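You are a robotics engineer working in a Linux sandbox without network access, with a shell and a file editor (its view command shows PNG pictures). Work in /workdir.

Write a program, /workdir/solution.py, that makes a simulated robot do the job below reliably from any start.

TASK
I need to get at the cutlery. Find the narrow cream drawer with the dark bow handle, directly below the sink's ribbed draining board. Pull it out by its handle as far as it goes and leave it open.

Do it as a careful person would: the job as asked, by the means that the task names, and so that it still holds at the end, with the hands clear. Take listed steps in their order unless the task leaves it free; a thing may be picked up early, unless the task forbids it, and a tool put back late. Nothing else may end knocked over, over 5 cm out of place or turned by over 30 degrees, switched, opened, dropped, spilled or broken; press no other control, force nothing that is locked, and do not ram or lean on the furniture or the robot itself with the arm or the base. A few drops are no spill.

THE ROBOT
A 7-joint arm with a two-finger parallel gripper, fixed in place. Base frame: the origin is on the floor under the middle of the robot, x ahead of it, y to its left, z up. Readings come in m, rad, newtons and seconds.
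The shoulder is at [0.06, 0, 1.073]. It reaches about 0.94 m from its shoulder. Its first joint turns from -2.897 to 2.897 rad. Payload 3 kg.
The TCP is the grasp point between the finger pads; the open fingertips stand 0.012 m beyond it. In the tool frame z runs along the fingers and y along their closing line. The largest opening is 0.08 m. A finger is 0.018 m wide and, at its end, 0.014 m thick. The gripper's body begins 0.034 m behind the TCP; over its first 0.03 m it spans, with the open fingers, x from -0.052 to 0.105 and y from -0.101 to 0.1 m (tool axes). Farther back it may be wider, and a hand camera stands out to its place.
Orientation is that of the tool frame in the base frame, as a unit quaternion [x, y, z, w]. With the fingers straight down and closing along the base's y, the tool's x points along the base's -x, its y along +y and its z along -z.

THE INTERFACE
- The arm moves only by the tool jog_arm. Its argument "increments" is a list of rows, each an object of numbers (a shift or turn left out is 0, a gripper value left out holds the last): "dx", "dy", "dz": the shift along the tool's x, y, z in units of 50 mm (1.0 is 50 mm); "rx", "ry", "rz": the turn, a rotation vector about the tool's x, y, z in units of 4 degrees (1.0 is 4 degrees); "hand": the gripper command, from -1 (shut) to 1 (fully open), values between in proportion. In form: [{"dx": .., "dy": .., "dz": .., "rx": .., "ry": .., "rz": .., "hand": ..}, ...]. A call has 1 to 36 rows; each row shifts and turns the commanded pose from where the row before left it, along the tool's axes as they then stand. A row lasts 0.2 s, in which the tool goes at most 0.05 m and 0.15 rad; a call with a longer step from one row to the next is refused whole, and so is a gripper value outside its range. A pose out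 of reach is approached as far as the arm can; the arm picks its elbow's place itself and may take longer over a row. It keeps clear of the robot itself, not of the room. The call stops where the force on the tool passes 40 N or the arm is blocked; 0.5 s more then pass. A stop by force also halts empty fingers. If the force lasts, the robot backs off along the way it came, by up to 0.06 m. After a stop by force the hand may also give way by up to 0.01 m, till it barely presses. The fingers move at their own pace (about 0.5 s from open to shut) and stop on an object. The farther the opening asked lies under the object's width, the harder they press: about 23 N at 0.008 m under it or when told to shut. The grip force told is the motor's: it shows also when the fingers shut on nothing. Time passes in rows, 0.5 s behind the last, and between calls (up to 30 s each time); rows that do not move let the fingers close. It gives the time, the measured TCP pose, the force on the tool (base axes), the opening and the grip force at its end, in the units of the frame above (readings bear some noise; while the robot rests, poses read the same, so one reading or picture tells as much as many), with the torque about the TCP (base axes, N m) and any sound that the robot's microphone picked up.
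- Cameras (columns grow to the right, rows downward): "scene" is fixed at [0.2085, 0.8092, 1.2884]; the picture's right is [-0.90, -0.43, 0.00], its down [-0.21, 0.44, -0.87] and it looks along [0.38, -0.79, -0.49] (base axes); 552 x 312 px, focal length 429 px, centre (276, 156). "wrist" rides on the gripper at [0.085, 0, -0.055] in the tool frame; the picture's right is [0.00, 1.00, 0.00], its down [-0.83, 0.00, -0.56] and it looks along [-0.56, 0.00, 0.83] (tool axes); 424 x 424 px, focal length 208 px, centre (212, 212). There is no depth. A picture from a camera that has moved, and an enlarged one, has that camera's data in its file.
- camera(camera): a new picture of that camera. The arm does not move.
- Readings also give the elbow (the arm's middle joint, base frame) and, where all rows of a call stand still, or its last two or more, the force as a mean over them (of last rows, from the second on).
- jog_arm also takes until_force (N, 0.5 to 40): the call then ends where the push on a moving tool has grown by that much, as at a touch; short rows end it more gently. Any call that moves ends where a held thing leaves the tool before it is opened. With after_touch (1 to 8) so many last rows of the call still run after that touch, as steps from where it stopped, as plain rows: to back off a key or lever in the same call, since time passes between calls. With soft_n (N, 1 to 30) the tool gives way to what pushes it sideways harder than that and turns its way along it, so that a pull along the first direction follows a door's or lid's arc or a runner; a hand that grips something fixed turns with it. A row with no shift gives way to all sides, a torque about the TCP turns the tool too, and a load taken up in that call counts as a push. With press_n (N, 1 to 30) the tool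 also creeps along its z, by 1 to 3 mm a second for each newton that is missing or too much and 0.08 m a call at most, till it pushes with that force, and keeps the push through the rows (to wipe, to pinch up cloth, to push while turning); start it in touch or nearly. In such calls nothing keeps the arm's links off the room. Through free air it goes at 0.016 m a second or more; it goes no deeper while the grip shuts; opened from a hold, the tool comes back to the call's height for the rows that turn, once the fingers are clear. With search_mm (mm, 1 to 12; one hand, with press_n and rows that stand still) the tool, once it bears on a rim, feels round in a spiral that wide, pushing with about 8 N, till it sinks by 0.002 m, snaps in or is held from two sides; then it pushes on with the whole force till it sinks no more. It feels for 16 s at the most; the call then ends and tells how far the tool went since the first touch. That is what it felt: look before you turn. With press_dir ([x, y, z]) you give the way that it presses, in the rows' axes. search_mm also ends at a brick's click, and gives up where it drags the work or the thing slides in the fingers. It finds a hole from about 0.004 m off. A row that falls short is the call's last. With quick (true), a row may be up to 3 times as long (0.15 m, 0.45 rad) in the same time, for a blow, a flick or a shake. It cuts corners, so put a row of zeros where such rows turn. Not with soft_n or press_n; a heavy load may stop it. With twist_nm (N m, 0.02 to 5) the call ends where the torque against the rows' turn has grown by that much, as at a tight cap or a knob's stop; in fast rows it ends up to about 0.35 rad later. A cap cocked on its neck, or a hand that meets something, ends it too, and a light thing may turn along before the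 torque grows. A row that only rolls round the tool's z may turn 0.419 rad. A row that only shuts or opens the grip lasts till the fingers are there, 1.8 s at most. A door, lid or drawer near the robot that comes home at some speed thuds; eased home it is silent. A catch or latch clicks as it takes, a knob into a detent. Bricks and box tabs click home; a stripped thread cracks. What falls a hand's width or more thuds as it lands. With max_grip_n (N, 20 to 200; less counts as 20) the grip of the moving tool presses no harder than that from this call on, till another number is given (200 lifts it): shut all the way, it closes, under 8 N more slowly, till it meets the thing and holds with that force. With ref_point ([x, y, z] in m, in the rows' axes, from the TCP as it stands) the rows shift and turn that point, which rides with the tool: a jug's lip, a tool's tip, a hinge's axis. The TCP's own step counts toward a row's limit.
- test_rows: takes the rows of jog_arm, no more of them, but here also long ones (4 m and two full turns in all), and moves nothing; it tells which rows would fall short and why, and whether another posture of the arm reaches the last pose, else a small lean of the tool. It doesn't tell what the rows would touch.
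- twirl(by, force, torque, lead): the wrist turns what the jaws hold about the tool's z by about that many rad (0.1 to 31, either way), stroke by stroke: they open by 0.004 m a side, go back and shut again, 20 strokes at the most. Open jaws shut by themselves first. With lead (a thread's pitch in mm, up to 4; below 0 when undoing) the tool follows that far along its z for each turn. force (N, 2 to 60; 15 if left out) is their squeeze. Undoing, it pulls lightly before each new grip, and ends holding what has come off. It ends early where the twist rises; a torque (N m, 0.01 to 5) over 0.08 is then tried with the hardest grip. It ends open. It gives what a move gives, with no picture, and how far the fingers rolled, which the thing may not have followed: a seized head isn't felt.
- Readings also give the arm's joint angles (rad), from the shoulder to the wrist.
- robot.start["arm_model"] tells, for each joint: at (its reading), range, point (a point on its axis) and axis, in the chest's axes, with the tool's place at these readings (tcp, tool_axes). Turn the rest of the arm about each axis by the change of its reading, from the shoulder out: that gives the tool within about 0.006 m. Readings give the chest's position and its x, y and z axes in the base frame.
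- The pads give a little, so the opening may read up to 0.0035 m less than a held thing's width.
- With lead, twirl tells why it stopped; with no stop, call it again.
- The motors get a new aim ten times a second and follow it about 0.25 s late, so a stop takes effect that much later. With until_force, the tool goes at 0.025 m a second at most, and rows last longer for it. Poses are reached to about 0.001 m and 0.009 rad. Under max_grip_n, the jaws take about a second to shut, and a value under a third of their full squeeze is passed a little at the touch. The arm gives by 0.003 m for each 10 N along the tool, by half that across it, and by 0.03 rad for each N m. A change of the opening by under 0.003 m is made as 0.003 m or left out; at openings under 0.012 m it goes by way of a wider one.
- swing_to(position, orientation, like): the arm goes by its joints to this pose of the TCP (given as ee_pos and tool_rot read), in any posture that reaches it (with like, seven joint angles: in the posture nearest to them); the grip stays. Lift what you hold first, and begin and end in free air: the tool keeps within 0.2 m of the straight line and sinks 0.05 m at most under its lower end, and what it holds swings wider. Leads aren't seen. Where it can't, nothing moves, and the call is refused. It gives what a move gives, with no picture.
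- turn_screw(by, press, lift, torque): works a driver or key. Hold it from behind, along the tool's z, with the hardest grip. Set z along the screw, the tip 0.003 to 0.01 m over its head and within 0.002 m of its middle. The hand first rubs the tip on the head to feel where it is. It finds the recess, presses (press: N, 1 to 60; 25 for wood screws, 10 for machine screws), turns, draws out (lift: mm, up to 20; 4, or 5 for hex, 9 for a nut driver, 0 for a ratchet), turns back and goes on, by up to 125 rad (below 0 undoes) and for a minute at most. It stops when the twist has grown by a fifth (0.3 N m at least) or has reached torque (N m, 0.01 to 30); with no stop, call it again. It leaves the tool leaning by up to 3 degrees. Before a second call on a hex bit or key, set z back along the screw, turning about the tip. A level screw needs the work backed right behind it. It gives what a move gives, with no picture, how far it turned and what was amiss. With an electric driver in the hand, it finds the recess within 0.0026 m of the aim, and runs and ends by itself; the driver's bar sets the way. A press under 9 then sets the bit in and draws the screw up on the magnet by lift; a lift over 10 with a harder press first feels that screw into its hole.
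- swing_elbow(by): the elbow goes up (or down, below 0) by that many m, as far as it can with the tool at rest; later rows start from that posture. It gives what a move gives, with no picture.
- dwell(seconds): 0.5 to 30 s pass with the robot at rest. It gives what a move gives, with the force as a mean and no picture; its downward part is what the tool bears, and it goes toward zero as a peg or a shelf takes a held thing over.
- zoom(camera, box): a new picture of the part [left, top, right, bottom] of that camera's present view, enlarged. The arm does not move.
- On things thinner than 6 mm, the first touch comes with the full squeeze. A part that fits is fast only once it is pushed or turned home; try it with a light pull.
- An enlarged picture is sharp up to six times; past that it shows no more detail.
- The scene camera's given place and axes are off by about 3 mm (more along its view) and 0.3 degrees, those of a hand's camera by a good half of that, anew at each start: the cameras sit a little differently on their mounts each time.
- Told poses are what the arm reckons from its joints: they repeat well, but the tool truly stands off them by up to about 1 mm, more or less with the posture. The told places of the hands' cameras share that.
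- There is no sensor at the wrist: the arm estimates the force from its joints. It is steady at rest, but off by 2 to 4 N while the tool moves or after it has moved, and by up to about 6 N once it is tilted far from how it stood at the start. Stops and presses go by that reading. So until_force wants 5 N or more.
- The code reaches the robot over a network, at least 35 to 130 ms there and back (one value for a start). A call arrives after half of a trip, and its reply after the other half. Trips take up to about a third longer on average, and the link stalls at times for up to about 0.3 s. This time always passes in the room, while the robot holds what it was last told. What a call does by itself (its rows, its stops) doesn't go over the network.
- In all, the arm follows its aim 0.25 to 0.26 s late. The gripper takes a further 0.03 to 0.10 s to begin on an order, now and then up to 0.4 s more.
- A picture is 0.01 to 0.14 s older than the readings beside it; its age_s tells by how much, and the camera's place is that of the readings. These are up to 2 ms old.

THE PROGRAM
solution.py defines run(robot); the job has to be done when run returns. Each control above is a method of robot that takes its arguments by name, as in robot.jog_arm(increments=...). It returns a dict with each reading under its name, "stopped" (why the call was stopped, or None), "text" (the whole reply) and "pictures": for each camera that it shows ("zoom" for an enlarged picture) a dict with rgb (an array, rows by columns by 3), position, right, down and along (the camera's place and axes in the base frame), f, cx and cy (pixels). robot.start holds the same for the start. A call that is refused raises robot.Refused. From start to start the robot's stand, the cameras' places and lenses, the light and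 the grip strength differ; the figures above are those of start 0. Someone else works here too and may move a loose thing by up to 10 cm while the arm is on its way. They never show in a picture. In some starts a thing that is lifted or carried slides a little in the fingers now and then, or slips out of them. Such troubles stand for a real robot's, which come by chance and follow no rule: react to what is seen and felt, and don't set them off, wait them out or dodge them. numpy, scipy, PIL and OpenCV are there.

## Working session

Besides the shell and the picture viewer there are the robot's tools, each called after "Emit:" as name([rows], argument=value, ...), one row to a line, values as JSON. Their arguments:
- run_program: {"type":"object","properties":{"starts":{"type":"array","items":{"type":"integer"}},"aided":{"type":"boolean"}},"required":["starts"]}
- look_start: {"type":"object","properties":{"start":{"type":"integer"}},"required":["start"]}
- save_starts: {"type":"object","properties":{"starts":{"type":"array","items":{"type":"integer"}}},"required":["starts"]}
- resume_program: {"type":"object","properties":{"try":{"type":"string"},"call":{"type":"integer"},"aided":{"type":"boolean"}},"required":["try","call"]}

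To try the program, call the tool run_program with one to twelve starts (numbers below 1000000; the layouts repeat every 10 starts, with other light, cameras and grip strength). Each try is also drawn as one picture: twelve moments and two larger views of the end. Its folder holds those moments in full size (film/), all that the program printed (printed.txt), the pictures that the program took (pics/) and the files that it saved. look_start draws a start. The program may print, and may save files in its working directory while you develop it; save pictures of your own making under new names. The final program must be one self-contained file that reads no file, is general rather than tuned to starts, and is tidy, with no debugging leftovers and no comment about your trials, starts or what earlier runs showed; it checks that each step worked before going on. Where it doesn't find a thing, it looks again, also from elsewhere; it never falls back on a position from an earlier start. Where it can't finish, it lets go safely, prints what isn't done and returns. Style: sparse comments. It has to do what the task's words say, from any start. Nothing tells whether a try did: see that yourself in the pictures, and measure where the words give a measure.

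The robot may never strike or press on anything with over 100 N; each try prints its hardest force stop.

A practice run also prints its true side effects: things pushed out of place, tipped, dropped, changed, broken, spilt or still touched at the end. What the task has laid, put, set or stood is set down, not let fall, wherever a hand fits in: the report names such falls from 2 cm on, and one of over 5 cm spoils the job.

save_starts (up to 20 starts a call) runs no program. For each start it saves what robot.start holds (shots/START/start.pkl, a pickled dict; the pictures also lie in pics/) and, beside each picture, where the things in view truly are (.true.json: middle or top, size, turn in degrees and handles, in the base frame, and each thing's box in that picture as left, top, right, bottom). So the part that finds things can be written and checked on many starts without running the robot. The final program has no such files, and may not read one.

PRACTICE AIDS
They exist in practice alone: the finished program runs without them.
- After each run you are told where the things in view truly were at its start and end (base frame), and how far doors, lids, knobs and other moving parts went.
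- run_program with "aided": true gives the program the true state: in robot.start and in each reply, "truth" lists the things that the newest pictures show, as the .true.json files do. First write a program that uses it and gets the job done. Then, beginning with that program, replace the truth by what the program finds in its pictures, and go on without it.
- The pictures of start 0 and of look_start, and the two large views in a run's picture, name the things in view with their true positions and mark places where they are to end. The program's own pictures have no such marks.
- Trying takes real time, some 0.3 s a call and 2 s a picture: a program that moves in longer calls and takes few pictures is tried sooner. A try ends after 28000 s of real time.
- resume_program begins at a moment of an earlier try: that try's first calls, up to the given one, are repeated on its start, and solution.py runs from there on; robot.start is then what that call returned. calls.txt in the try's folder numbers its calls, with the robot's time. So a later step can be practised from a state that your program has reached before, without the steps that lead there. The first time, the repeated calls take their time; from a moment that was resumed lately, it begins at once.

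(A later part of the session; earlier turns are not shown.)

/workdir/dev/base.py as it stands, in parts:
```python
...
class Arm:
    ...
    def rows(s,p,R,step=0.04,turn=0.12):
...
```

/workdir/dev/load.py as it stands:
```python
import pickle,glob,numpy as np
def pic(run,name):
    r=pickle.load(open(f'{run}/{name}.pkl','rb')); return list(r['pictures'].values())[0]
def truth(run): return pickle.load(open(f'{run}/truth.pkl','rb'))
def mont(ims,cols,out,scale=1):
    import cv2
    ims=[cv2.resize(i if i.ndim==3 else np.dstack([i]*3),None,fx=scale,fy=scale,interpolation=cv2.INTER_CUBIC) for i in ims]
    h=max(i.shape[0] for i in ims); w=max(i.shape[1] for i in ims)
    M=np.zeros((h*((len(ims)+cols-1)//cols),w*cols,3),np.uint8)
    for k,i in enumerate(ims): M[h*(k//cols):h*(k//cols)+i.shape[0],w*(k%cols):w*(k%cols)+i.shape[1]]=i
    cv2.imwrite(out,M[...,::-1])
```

View /workdir/m.png

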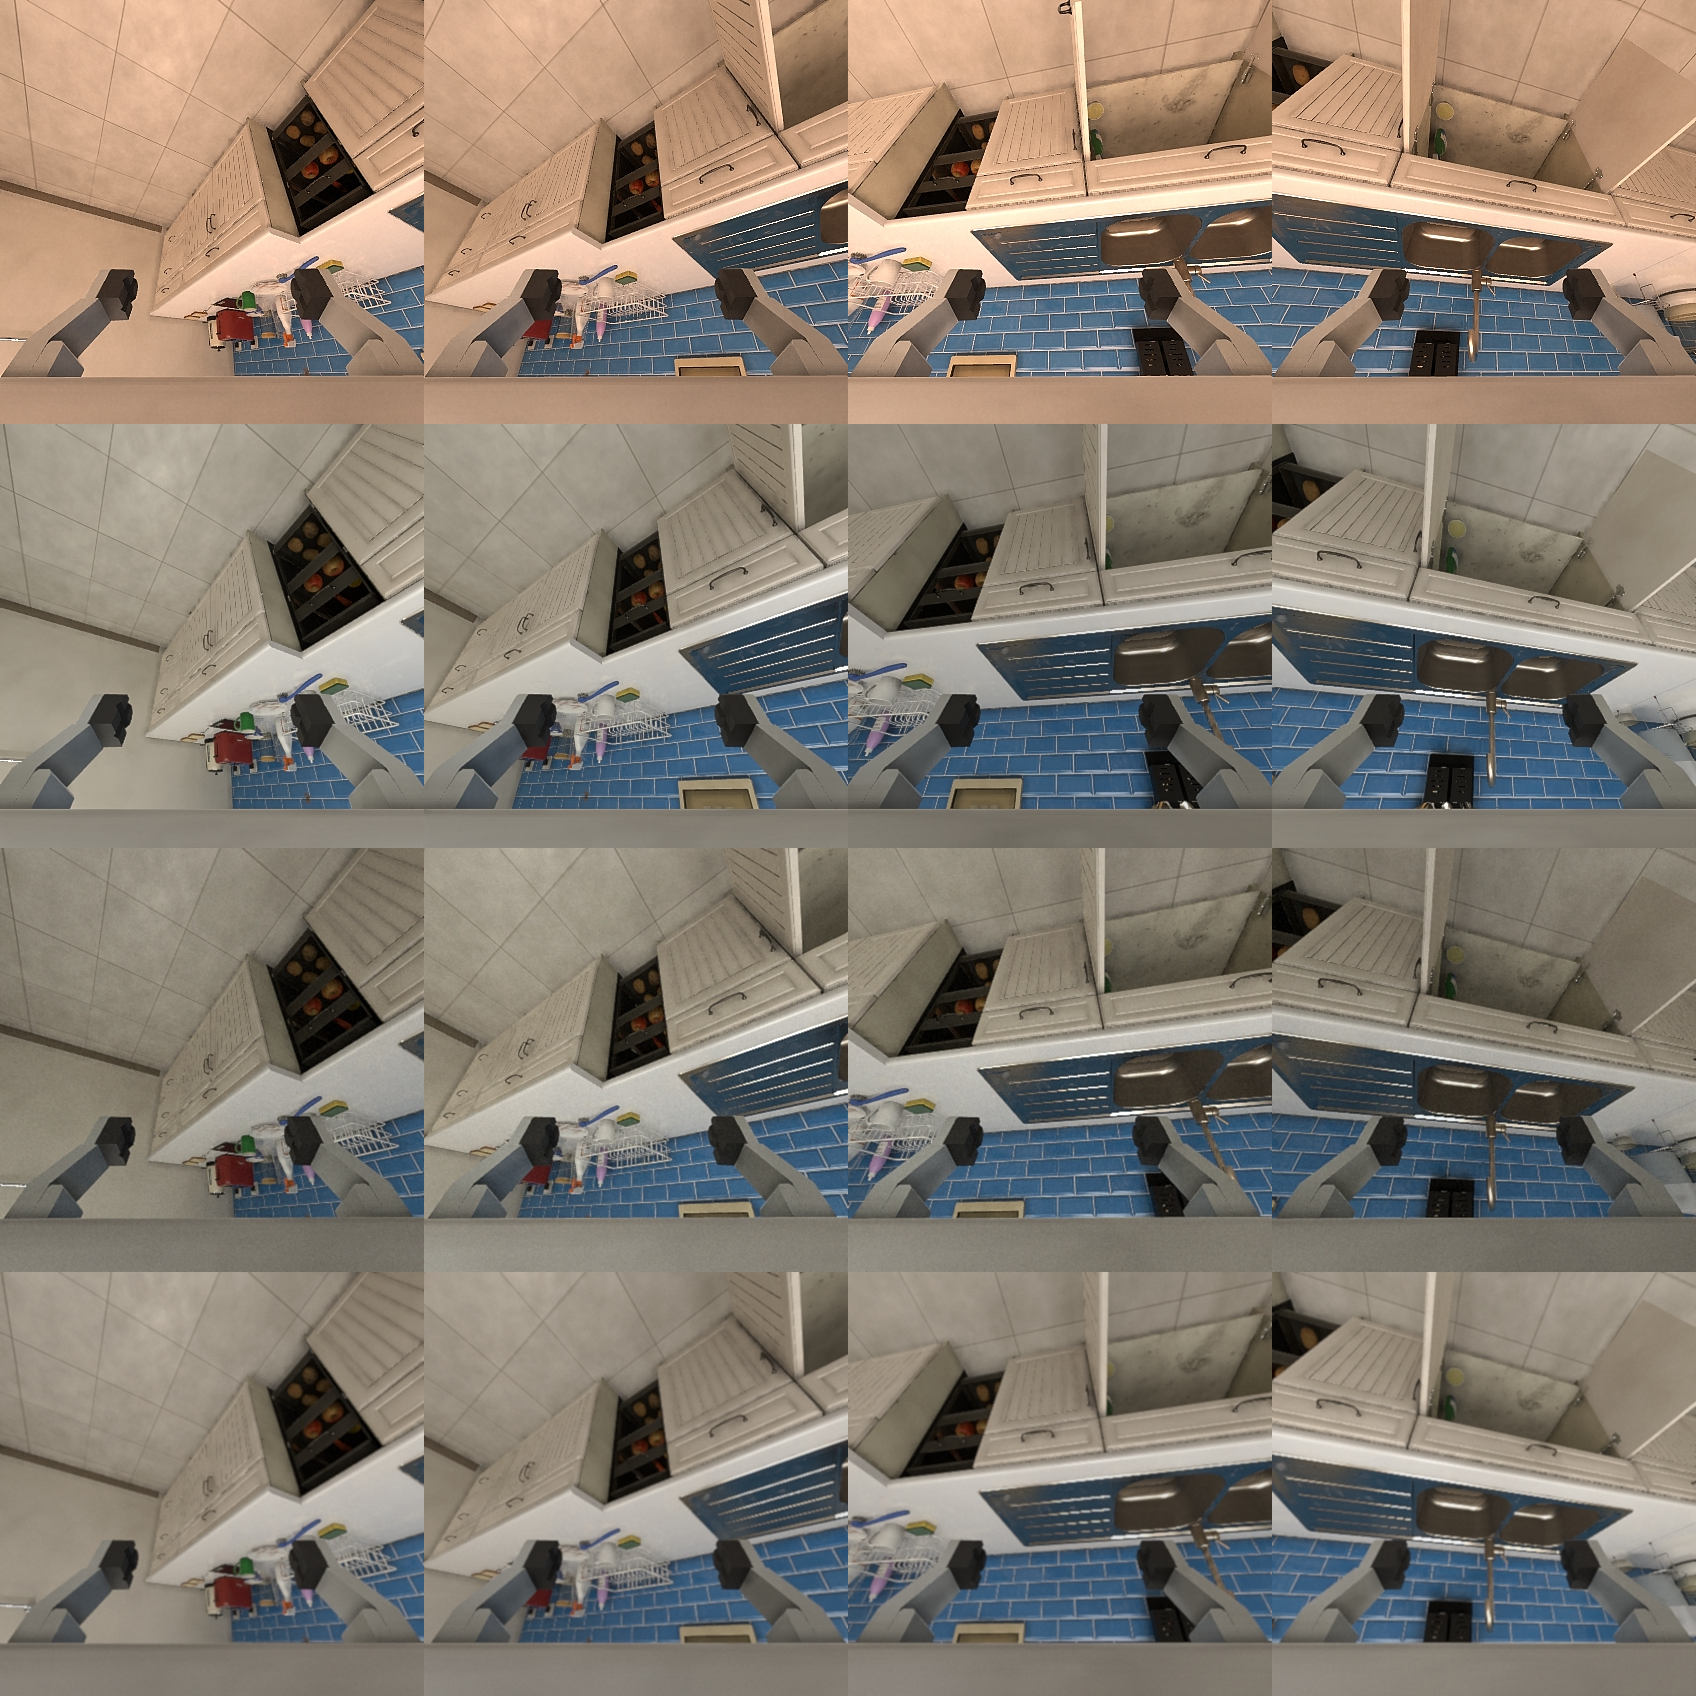

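View /workdir/m2.png

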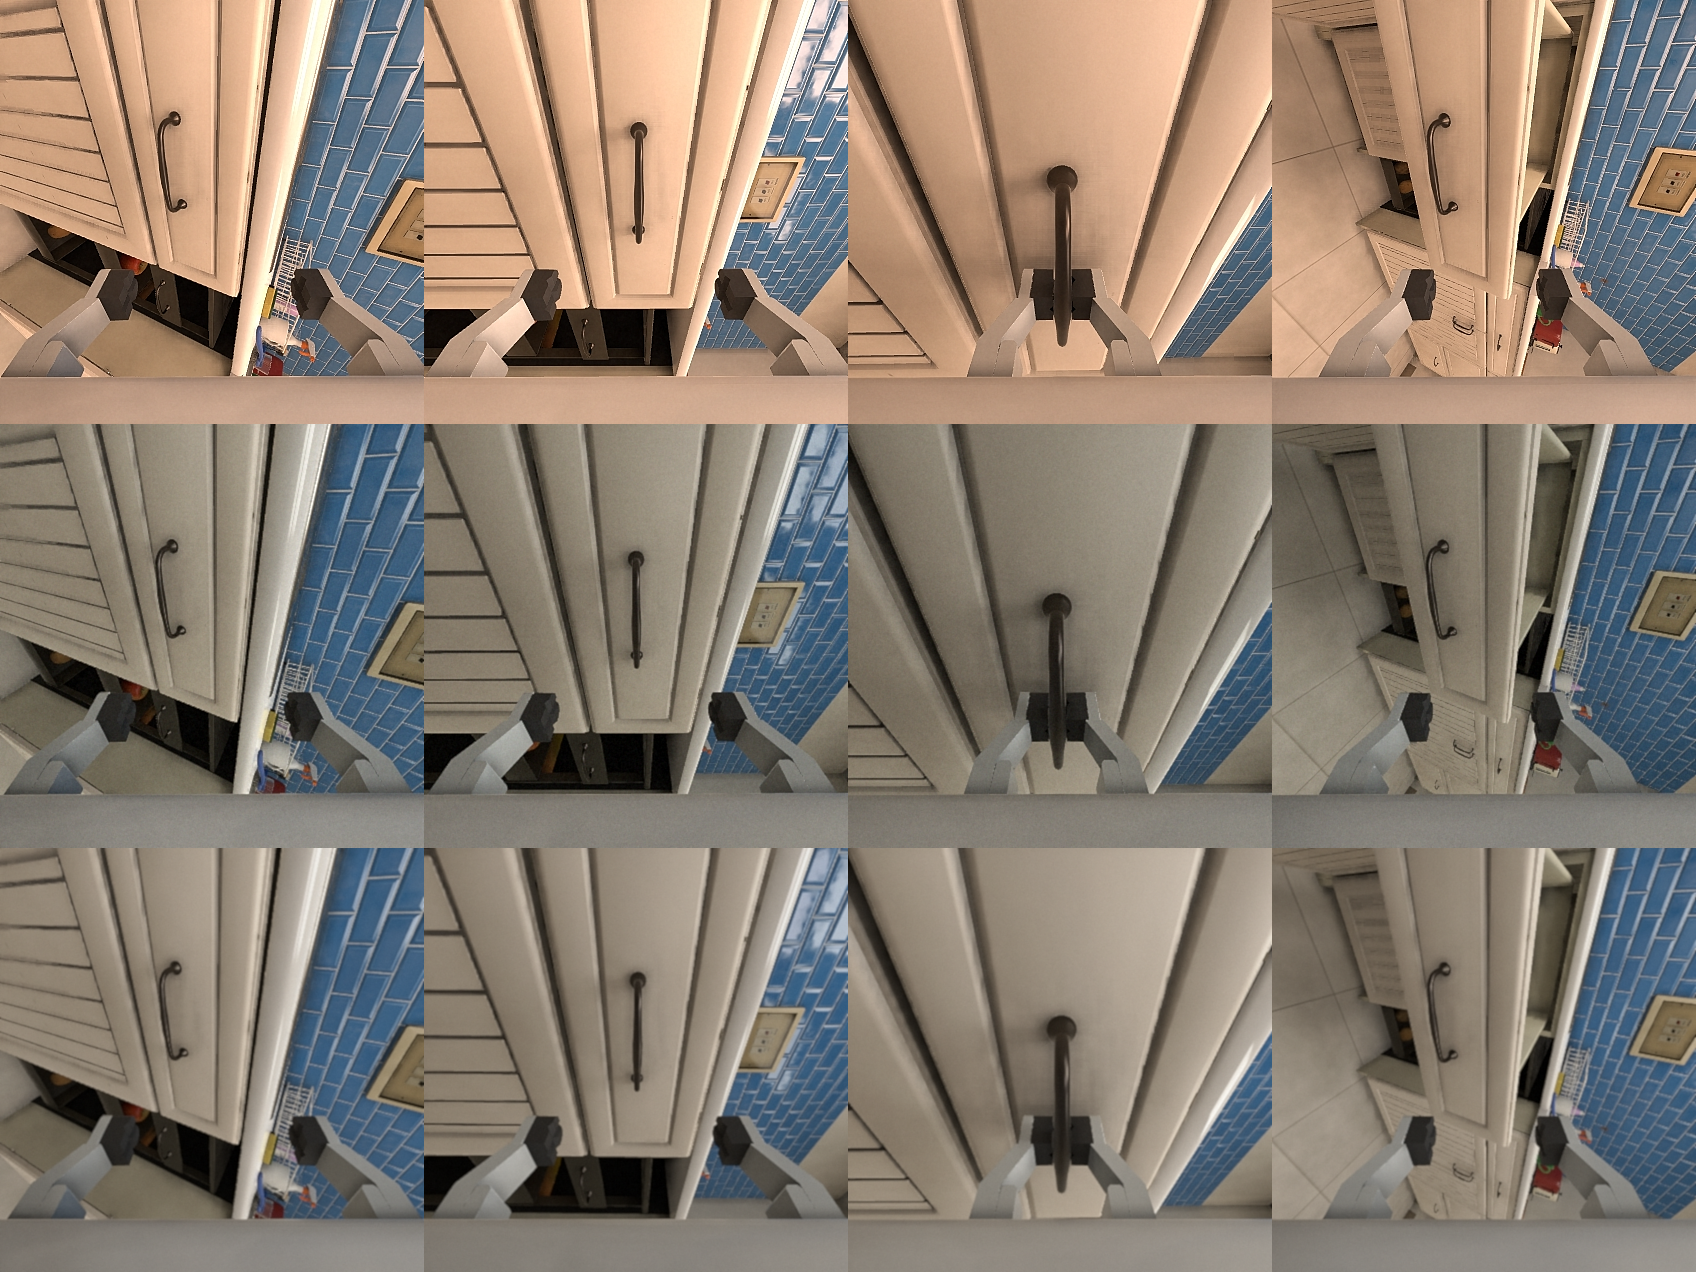

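```bash
cd /workdir; cat > dev/t1.py <<'E'
import sys; sys.path.insert(0,'dev')
from load import *
import cv2
UP=np.array([0,0,1.])
def proj(pic,P):
    d=P-pic['position']; z=d@pic['along']
    return np.stack([pic['cx']+pic['f']*(d@pic['right'])/z,pic['cy']+pic['f']*(d@pic['down'])/z],-1)-0.5
def rect(p,o,a,b,us,vs):
    P=o+us[None,:,None]*a+vs[:,None,None]*b
    uv=proj(p,P).astype(np.float32)
    return cv2.remap(p['rgb'],uv[...,0],uv[...,1],cv2.INTER_LINEAR)
H=np.array([0.714,0.298,0.749]); n=np.array([-1,-1,0])/2**.5; t=np.cross(UP,n)
ims=[]
for p in (pic('runs/004_start0','topz'),pic('runs/005_start0','obl'),pic('runs/005_start0','v2'),pic('runs/005_start0','v1')):
    im=rect(p,H,t,n,np.arange(-.08,.08,.0002),np.arange(-.05,.02,.0002)).copy()
    for u in range(0,800,50): im[::4,u]=(0,255,0)
    for v in range(0,350,50): im[v,::4]=(0,255,0) if v!=250 else (255,0,0)
    ims.append(im)
mont(ims,2,'m.png')
ims=[]
for s in (0,8):
  H,n=truth(f'runs/005_start{s}')
  for k in (1,2,3):
    ims.append(rect(pic(f'runs/005_start{s}',f'v{k}'),H+0.12*UP,t,n,np.arange(-.8,.4,.002),np.arange(-.75,.1,.002)))
mont(ims,3,'m2.png')
E
python dev/t1.py
```

```text
(no output)
```

View /workdir/m.png

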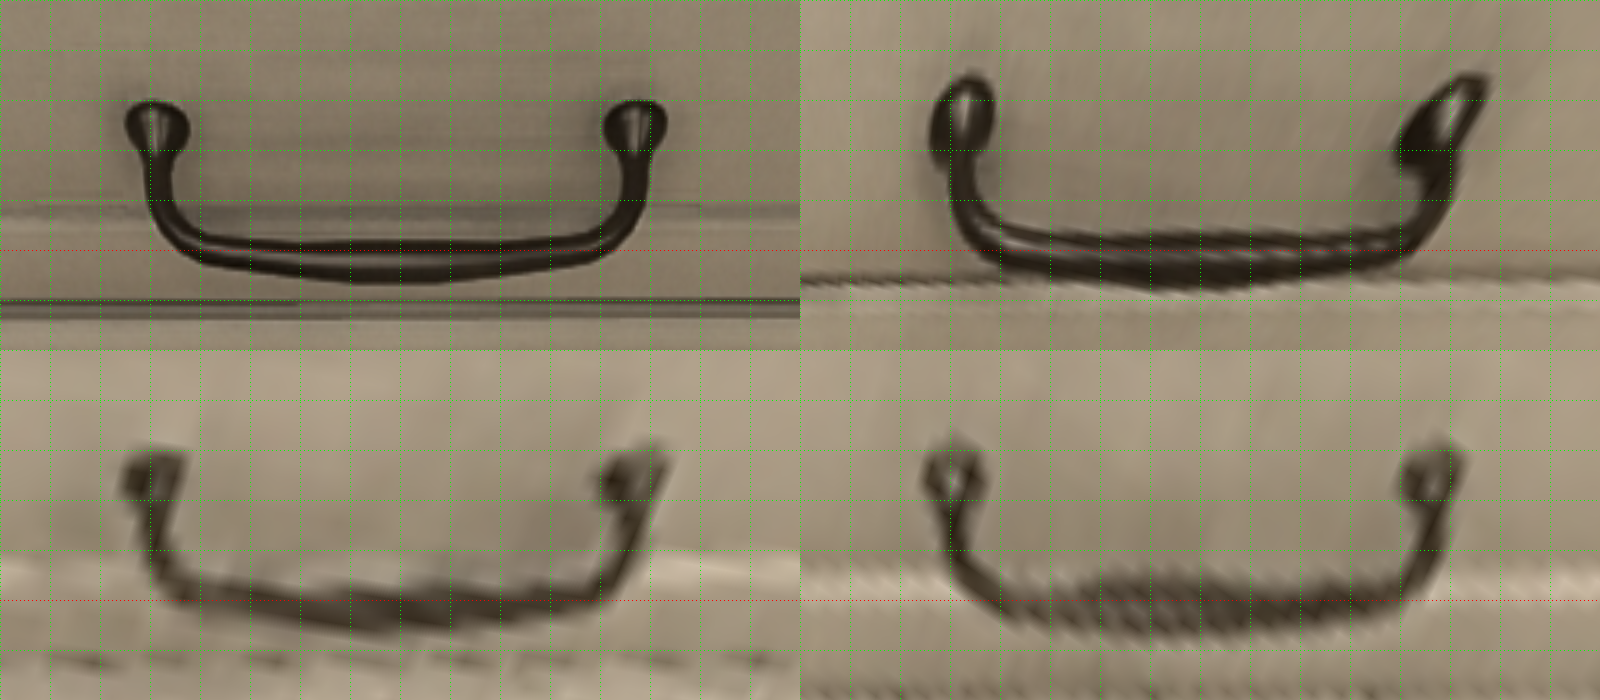

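View /workdir/m2.png

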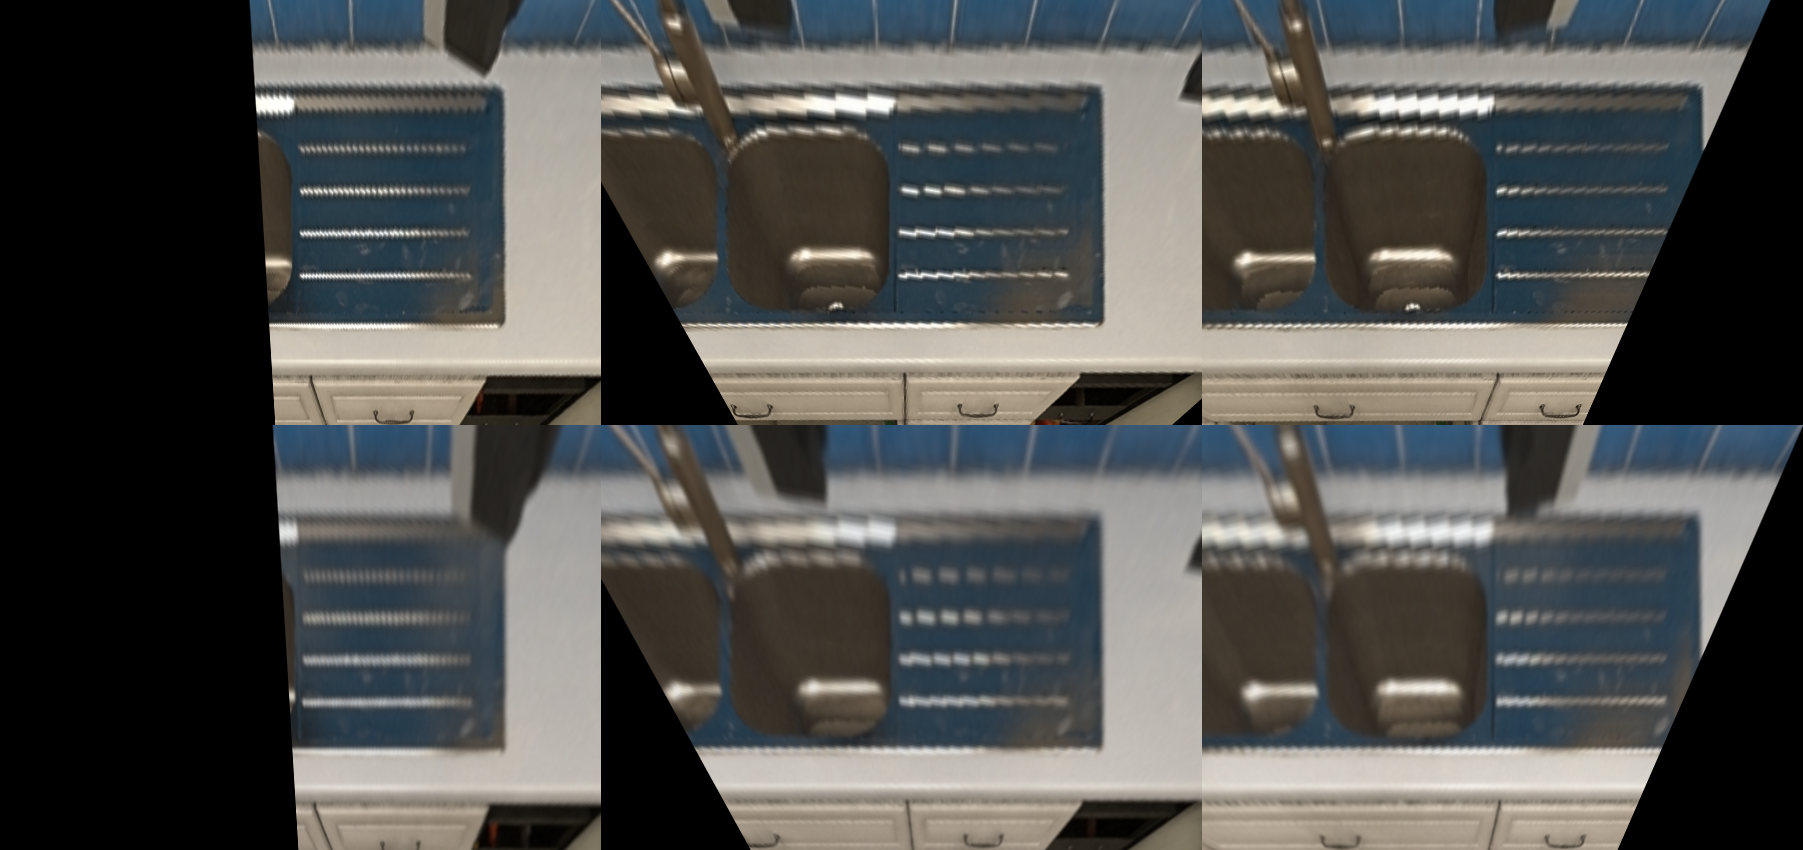

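Create /workdir/solution.py:
```python
"""Find the drawer under the ribbed draining board and pull it fully open by its bow handle."""
from dataclasses import dataclass, replace
from itertools import combinations, product

import cv2
import numpy as np
from scipy.ndimage import gaussian_filter1d, map_coordinates
from scipy.optimize import minimize
from scipy.signal import find_peaks
from scipy.spatial.transform import Rotation

UP = np.array([0.0, 0.0, 1.0])
SHOULDER = np.array([0.06, 0.0, 1.073])
FINGER_ROW = 0.23      # the fingers hide the wrist picture from this many focal lengths below its centre
BAR = 0.008            # thickness of a bow handle, m
BITE = 0.005           # the TCP goes this far past the middle of the bar, m
AJAR = 0.3             # gripper command that clears the bar but not the worktop's height
STOP_FORCE = 12.0      # rise in pull that ends a stroke, N
LONGEST_PULL = 0.6     # no kitchen drawer runs farther, m


class NotDone(Exception):
    pass


@dataclass(frozen=True)
class Handle:
    """A level bow: the middle of its bar, the heading of the drawer's way out, half its span."""
    centre: np.ndarray
    yaw: float
    half: float

    @property
    def out(self):
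        return heading(self.yaw)

    @property
    def side(self):
        return np.cross(UP, self.out)

    def outline(self):
        u = np.r_[[-1, -1, -1, -0.97, -0.9], np.linspace(-0.8, 0.8, 13), [0.9, 0.97, 1, 1, 1]]
        leg = np.array([0.5, 0.39, 0.28, 0.18, 0.1])
        v = np.r_[leg, 0.08 * u[5:-5] ** 2, leg[::-1]]
        return self.centre + self.half * (np.outer(u, self.side) - np.outer(v, self.out))

    def hollow(self):
        u = np.linspace(-0.6, 0.6, 7)
        return self.centre + self.half * (np.outer(u, self.side) - 0.4 * self.out)


def heading(angle):
    return np.array([np.cos(angle), np.sin(angle), 0.0])


# ---------------------------------------------------------------- seeing

class View:
    """A wrist picture with a map of its thin dark marks, for handles at about this distance."""

    def __init__(self, picture, distance):
        self.position = np.asarray(picture["position"], float)
        self.axes = np.array([picture[k] for k in ("right", "down", "along")], float)
        self.f = picture["f"]
        self.centre = np.array([picture["cx"], picture["cy"]]) - 0.5
        self.grey = np.asarray(picture["rgb"], np.float32).mean(axis=2)
        self.last_row = int(self.centre[1] + FINGER_ROW * self.f)

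        thickness = BAR * self.f / distance
        matt = cv2.morphologyEx(self.grey, cv2.MORPH_OPEN, disc(thickness / 2.5))
        ground = cv2.morphologyEx(cv2.GaussianBlur(matt, (0, 0), 0.8), cv2.MORPH_CLOSE, disc(3.5 * thickness))
        self.dark = cv2.GaussianBlur(np.clip(1 - matt / (ground + 2), 0, 1), (0, 0), max(0.6, thickness / 4))

    def sample(self, image, points):
        """Values of a picture-sized map at points in space; NaN where they aren't seen."""
        local = (points - self.position) @ self.axes.T
        depth = np.maximum(local[..., 2], 1e-3)
        col, row = (self.centre[i] + self.f * local[..., i] / depth for i in (0, 1))
        seen = (local[..., 2] > 0.02) & (col >= 0) & (col <= image.shape[1] - 1) & (row >= 0) & (row <= self.last_row)
        return np.where(seen, map_coordinates(image, [row, col], order=1), np.nan)

    def rays(self, pixels):
        flat = (np.atleast_2d(pixels) - self.centre) / self.f
        rays = np.c_[flat, np.ones(len(flat))] @ self.axes
        return rays / np.linalg.norm(rays, axis=1, keepdims=True)

    def on_level(self, pixels, height):
        rays = self.rays(pixels)
        return self.position + rays * ((height - self.position[2]) / np.minimum(rays[:, 2:], -1e-3))

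    def marks(self):
        """Pixels of each small dark mark."""
        found = []
        for level in (0.18, 0.25, 0.33, 0.42):
            mask = (self.dark[:self.last_row] > level).astype(np.uint8)
            count, labels, stats, _ = cv2.connectedComponentsWithStats(mask)
            for i in range(1, count):
                if 15 < np.hypot(*stats[i, 2:4]) < 110 and stats[i, 4] > 20:
                    found.append(np.argwhere(labels == i)[:, ::-1].astype(float))
        return found


def disc(size):
    size = 2 * int(size / 2) + 1
    return cv2.getStructuringElement(cv2.MORPH_ELLIPSE, (size, size))


def level_grid(origin, handle, across, back):
    return origin + across[None, :, None] * handle.side - back[:, None, None] * handle.out


def darkness(views, points):
    return np.mean([np.nan_to_num(v.sample(v.dark, points)).mean(axis=-1) for v in views], axis=0)


def shows_bow(view, handle):
    line = view.sample(view.dark, handle.outline())
    hollow = view.sample(view.dark, handle.hollow())
    if np.isnan(line).any() or np.isnan(hollow).any():
        return False
    return line.mean() > 0.25 and np.percentile(line, 15) > 0.15 and hollow.mean() < 0.5 * line.mean()


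def fit(views, handle, free_shape):
    """Lay the bow on the dark marks of all the views at once."""
    def moved(x):
        shifted = replace(handle, centre=handle.centre + x[:3])
        return replace(shifted, yaw=handle.yaw + 15 * x[3], half=handle.half + x[4]) if free_shape else shifted

    size = 5 if free_shape else 3
    simplex = np.r_[np.zeros((1, size)), 0.003 * np.eye(size)]
    best = minimize(lambda x: -darkness(views, moved(x).outline()), simplex[0], method="Nelder-Mead",
                    options=dict(initial_simplex=simplex, xatol=1e-4, fatol=1e-4, maxfev=400))
    return moved(best.x)


def bow_from_mark(view, mark, height):
    """The handle that a mark would be if it lay level at this height, or None."""
    points = view.on_level(mark, height)
    middle = points.mean(axis=0)
    out = np.cross(np.linalg.svd(points - middle, full_matrices=False)[2][0], UP)
    out *= np.sign(out @ (view.position - middle))
    u, v = (points - middle) @ np.cross(UP, out), (points - middle) @ out
    if not (0.07 < np.ptp(u) < 0.2 and 0.015 < np.ptp(v) < 0.07):
        return None
    mid, half = (u.max() + u.min()) / 2, (np.ptp(u) - BAR) / 2
    bar = v[abs(u - mid) < 0.4 * half]
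    if len(bar) == 0:
        return None
    return Handle(middle + mid * np.cross(UP, out) + np.median(bar) * out, np.arctan2(out[1], out[0]), half)


def find_bows(views):
    """Level bow handles that at least two views agree on."""
    marks = [view.marks() for view in views]
    guesses = []
    for i, j in permutations_of(len(views)):
        a, b = views[i], views[j]
        if not marks[i] or not marks[j]:
            continue
        rays_b = b.rays([mark.mean(axis=0) for mark in marks[j]])
        base = b.position - a.position
        for mark in marks[i]:
            ray = a.rays(mark.mean(axis=0))[0]
            normal = np.cross(ray, rays_b)
            size = np.maximum(np.linalg.norm(normal, axis=1), 1e-6)
            reach = np.sum(np.cross(base, rays_b) * normal, axis=1) / size ** 2
            for distance in reach[(abs(normal @ base) / size < 0.012) & (reach > 0.2) & (reach < 1.1)]:
                guess = bow_from_mark(a, mark, a.position[2] + distance * ray[2])
                if guess is not None:
                    guesses.append((darkness((a, b), guess.outline()), guess, (a, b)))

    bows = []
    for score, guess, pair in sorted(guesses, key=lambda g: -g[0])[:40]:
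        if score < 0.15 or any(np.linalg.norm(guess.centre - b.centre) < 0.04 for b in bows):
            continue
        bow = fit(pair, guess, free_shape=True)
        witnesses = [view for view in views if shows_bow(view, bow)]
        if len(witnesses) >= 2 and 0.03 < bow.half < 0.1:
            bows.append(square_up(witnesses, fit(witnesses, bow, free_shape=True)))
    return bows


def permutations_of(count):
    return [(i, j) for i, j in product(range(count), repeat=2) if i != j]


def square_up(views, handle):
    """Take the way out from the long level edges of the drawer and the worktop."""
    def crispness(yaw):
        grid = level_grid(handle.centre, replace(handle, yaw=yaw),
                          np.arange(-0.2, 0.2, 0.005), np.arange(0.035, 0.5, 0.002))
        total = 0.0
        for view in views:
            steps = np.nan_to_num(np.diff(np.log(view.sample(view.grey, grid) + 10), axis=0))
            total += np.sum(steps.mean(axis=1) ** 2)
        return total

    yaw = handle.yaw
    for span in (10.0, 1.0):
        yaw = max(yaw + np.radians(np.linspace(-span, span, 21)), key=crispness)
    return replace(handle, yaw=yaw)


def worktop_rise(views, handle):
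    """Height over the handle at which the views agree about the surface behind it."""
    def agreement(rise):
        grid = level_grid(handle.centre + rise * UP, handle, np.arange(-0.35, 0.35, 0.008), np.arange(0.04, 0.58, 0.006))
        tops = [np.log(view.sample(view.grey, grid) + 10) for view in views]
        scores = []
        for a, b in combinations(tops, 2):
            both = ~np.isnan(a + b)
            if both.mean() > 0.3:
                scores.append(np.corrcoef(a[both], b[both])[0, 1])
        return np.mean(scores) if scores else -1.0

    return max(np.arange(0.04, 0.31, 0.01), key=agreement)


def rib_strength(view, handle, rise):
    """Contrast of the faintest of four evenly spaced bright lines that cross right over the handle."""
    back = np.arange(0.08, 0.58, 0.003)
    top = view.sample(view.grey, level_grid(handle.centre + rise * UP, handle, np.linspace(-0.1, 0.1, 60), back))
    seen = ~np.isnan(top).any(axis=1)
    if seen.mean() < 0.7:
        return 0.0
    back, top = back[seen], top[seen]
    halves = [gaussian_filter1d(np.log(part.mean(axis=1) + 10), 1.0) for part in np.hsplit(top, 2)]
    peaks, _ = find_peaks(halves[0] + halves[1], prominence=0.08)
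    peaks = peaks[(peaks >= 8) & (peaks < len(back) - 8)]
    contrast = [min(h[p] - max(h[p - 8:p].min(), h[p:p + 9].min()) for h in halves) for p in peaks]
    best = 0.0
    for four in combinations(range(len(peaks)), 4):
        gaps = np.diff(back[peaks[list(four)]])
        if 0.025 < gaps.mean() < 0.11 and np.ptp(gaps) < 0.15 * gaps.mean():
            best = max(best, min(contrast[k] for k in four))
    return best


def under_draining_board(views):
    """The handle directly below the ribs, or None."""
    best, strongest = None, 0.1
    for bow in find_bows(views):
        rise = worktop_rise(views, bow)
        strength = sorted(rib_strength(view, bow, rise) for view in views)[-2]
        if rise < 0.22 and strength > strongest:
            best, strongest = bow, strength
    return best


def find_near(views, handle, inward):
    """The handle in close views, up to this far in from where it is expected, or None."""
    slack = np.arange(-0.021, 0.022, 0.003)
    steps = np.array(list(product(np.arange(-inward, 0.03, 0.003), slack, slack)))
    shifts = steps @ np.array([handle.out, handle.side, UP])
    shift = shifts[np.argmax(darkness(views, handle.outline() + shifts[:, None]))]
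    found = fit(views, replace(handle, centre=handle.centre + shift), free_shape=False)
    clear = all(darkness([view], found.outline()) > 0.3 for view in views)
    return found if clear and any(shows_bow(view, found) for view in views) else None


# ---------------------------------------------------------------- moving

class Arm:
    def __init__(self, robot):
        self.robot = robot
        self.way_out = None
        self.note(robot.start)

    def note(self, reply):
        self.reply = reply
        self.position = np.array(reply["ee_pos"], float)
        self.axes = Rotation.from_quat(reply["tool_rot"]).as_matrix()
        self.width = reply["grip_width"]
        self.force = np.array(reply.get("mean force") or reply["contact_force"], float)
        return reply["stopped"]

    def jog(self, rows, **options):
        for first in range(0, len(rows), 36):
            stopped = self.note(self.robot.jog_arm(increments=rows[first:first + 36], **options))
            if stopped:
                return stopped
        return None

    def rows_to(self, position, axes, step):
        shift = position - self.position
        turn = Rotation.from_matrix(self.axes.T @ axes).as_rotvec()
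        count = int(max(1, np.ceil(np.linalg.norm(shift) / step), np.ceil(np.linalg.norm(turn) / 0.1)))
        now = [self.axes @ Rotation.from_rotvec(turn * i / count).as_matrix() for i in range(count)]
        return [row(frame.T @ shift / count, turn / count) for frame in now]

    def move(self, position, axes, step=0.03, within=0.01):
        for _ in range(3):
            stopped = self.jog(self.rows_to(position, axes, step))
            if stopped:
                raise NotDone(f"a move was stopped ({stopped})")
            if np.linalg.norm(position - self.position) < within:
                return
        if np.linalg.norm(position - self.position) > 0.01:
            raise NotDone("the arm could not reach a pose")

    def slide(self, direction, length, step):
        """Rows for a straight shift."""
        count = max(1, round(length / step))
        return [row(self.axes.T @ direction * length / count)] * count

    def grip(self, command, **options):
        self.jog([{"hand": command}, {}, {}], **options)

    def holding(self):
        return 0.003 < self.width < 0.02

    def look(self, distance):
        return View(self.robot.camera(camera="wrist")["pictures"]["wrist"], distance)

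    def let_go(self):
        """Open the hand and draw it straight back from the drawer."""
        if self.way_out is not None:
            self.grip(AJAR)
            self.jog(self.slide(self.way_out, 0.06, 0.015))
            self.way_out = None


def row(shift, turn=(0, 0, 0)):
    values = np.r_[np.asarray(shift) / 0.05, np.degrees(turn) / 4]
    return dict(zip(("dx", "dy", "dz", "rx", "ry", "rz"), map(float, values)))


def overlooking(bearing, lean):
    """Tool axes with the fingers down, leaning outward."""
    z = heading(bearing) * np.sin(lean) - UP * np.cos(lean)
    y = np.cross(UP, heading(bearing))
    return np.c_[np.cross(y, z), y, z]


def facing(handle, dip=0.0):
    """Tool axes with the fingers toward the drawer, one over the other."""
    z = -handle.out * np.cos(dip) - UP * np.sin(dip)
    x = -handle.side
    return np.c_[x, np.cross(z, x), z]


def bearing_of(point):
    return np.arctan2(point[1] - SHOULDER[1], point[0] - SHOULDER[0])


# ---------------------------------------------------------------- the job

def circle_to(arm, bearing, radius, height, lean):
    """Go round the shoulder, high over the worktop."""
    start = bearing_of(arm.position)
    legs = int(np.ceil(abs(bearing - start) / 0.7)) or 1
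    for angle in np.linspace(start, bearing, legs + 1)[1:]:
        arm.move(SHOULDER + radius * heading(angle) + height * UP, overlooking(angle, lean), step=0.04, within=0.03)


def search(arm):
    """Look round from above until the handle under the draining board is found."""
    arm.jog([{"hand": 1.0}])
    arm.move(np.r_[arm.position[:2], max(arm.position[2], SHOULDER[2] + 0.03)], arm.axes)
    rounds = ((0.45, 0.15, 0.31, (0, 25, 50, 75, -25, -50, -75)),
              (0.50, 0.08, 0.25, (-88, -63, -38, -13, 12, 37, 62, 87)),
              (0.42, 0.27, 0.25, (80, 55, 30, 5, -20, -45, -70)))
    views = []
    for radius, height, lean, bearings in rounds:
        for bearing in np.radians(bearings):
            circle_to(arm, bearing, radius, height, lean)
            new = arm.look(0.6)
            near = sorted(views, key=lambda view: np.linalg.norm(view.position - new.position))[:3]
            views.append(new)
            handle = under_draining_board(near + [new]) if near else None
            if handle is not None:
                return handle
    raise NotDone("no drawer handle was found under a ribbed draining board")


def turn_to_drawer(arm, handle):
    """Bring the hand level in free air, its wrist bent to the side that leaves room for the pull."""
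    position = handle.centre + 0.22 * handle.out + 0.3 * UP
    bearing = bearing_of(position)
    bend = 1.0 if np.cross(heading(bearing), -handle.out)[2] > 0 else -1.0
    stopped = arm.note(arm.robot.swing_to(
        position=position.tolist(), orientation=Rotation.from_matrix(facing(handle)).as_quat().tolist(),
        like=[float(bearing), 0.3, 0.0, 2.4, 2.3 * bend, 1.3, -1.5]))
    if stopped or np.linalg.norm(arm.position - position) > 0.02:
        raise NotDone(f"the hand did not get in front of the drawer ({stopped})")


def inspect(arm, handle, inward):
    """Measure the handle from close by, from above and from its own level."""
    for above, level in (((0.10, 0.10, 0.44), (0.08, 0.0, 0.0)), ((0.08, 0.16, 0.70), (0.10, 0.03, 0.1))):
        views = []
        for out, up, dip in (above, level):
            arm.move(handle.centre + out * handle.out + up * UP, facing(handle, dip))
            views.append(arm.look(0.19))
        found = find_near(views, handle, inward)
        if found is not None:
            return found
    raise NotDone("the handle could not be seen from close by")


def take_hold(arm, handle):
    axes = facing(handle)
    arm.grip(AJAR)
    arm.move(handle.centre + 0.035 * handle.out, axes, step=0.02, within=0.002)
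    arm.way_out = handle.out
    touched = arm.jog(arm.rows_to(handle.centre - BITE * handle.out, axes, 0.005), until_force=8)
    if touched and (arm.position - handle.centre) @ handle.out > 0.002:
        return False
    arm.grip(-1.0, soft_n=4)
    return arm.holding()


def at_end_stop(arm, handle):
    """Tug lightly: at its stop the drawer stays where it is and the pull grows."""
    arm.jog([{}, {}])
    position, force = arm.position, arm.force
    arm.jog(arm.slide(handle.out, 0.005, 0.001) + [{}, {}])
    followed = (arm.position - position) @ handle.out
    return arm.holding() and followed < 0.003 and (force - arm.force) @ handle.out > 5


def pull(arm, handle, shut):
    """Draw the drawer out; True at its stop, False if the handle is lost on the way."""
    for _ in range(12):
        if (arm.position - shut.centre) @ handle.out > LONGEST_PULL:
            break
        stopped = arm.jog(arm.slide(handle.out, 0.18, 0.005), until_force=STOP_FORCE, soft_n=5)
        if not arm.holding():
            return False
        if stopped and at_end_stop(arm, handle):
            return True
        if not arm.holding():
            return False
    raise NotDone("the drawer's end stop was not felt")


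def open_drawer(arm):
    handle = search(arm)
    turn_to_drawer(arm, handle)
    handle = shut = inspect(arm, handle, inward=0.03)
    for _ in range(5):
        at_stop = take_hold(arm, handle) and pull(arm, handle, shut)
        held_at = max((arm.position - shut.centre) @ shut.out + BITE, 0.0)
        arm.let_go()
        handle = inspect(arm, replace(shut, centre=shut.centre + held_at * shut.out), inward=held_at + 0.03)
        opened = (handle.centre - shut.centre) @ shut.out
        if at_stop and opened > 0.1 and opened > held_at - 0.012:
            return opened
    raise NotDone(f"the drawer is out by {opened:.2f} m and is not known to be at its stop")


def run(robot):
    arm = Arm(robot)
    try:
        print(f"The cutlery drawer stands open at its stop, {open_drawer(arm):.3f} m out.")
    except (NotDone, robot.Refused) as reason:
        try:
            arm.let_go()
        except robot.Refused as refusal:
            print(f"The hand could not draw back: {refusal}")
        print(f"Not done, the cutlery drawer is not fully open: {reason}")
```

```text
Existing file was successfully overwritten at /workdir/solution.py
```

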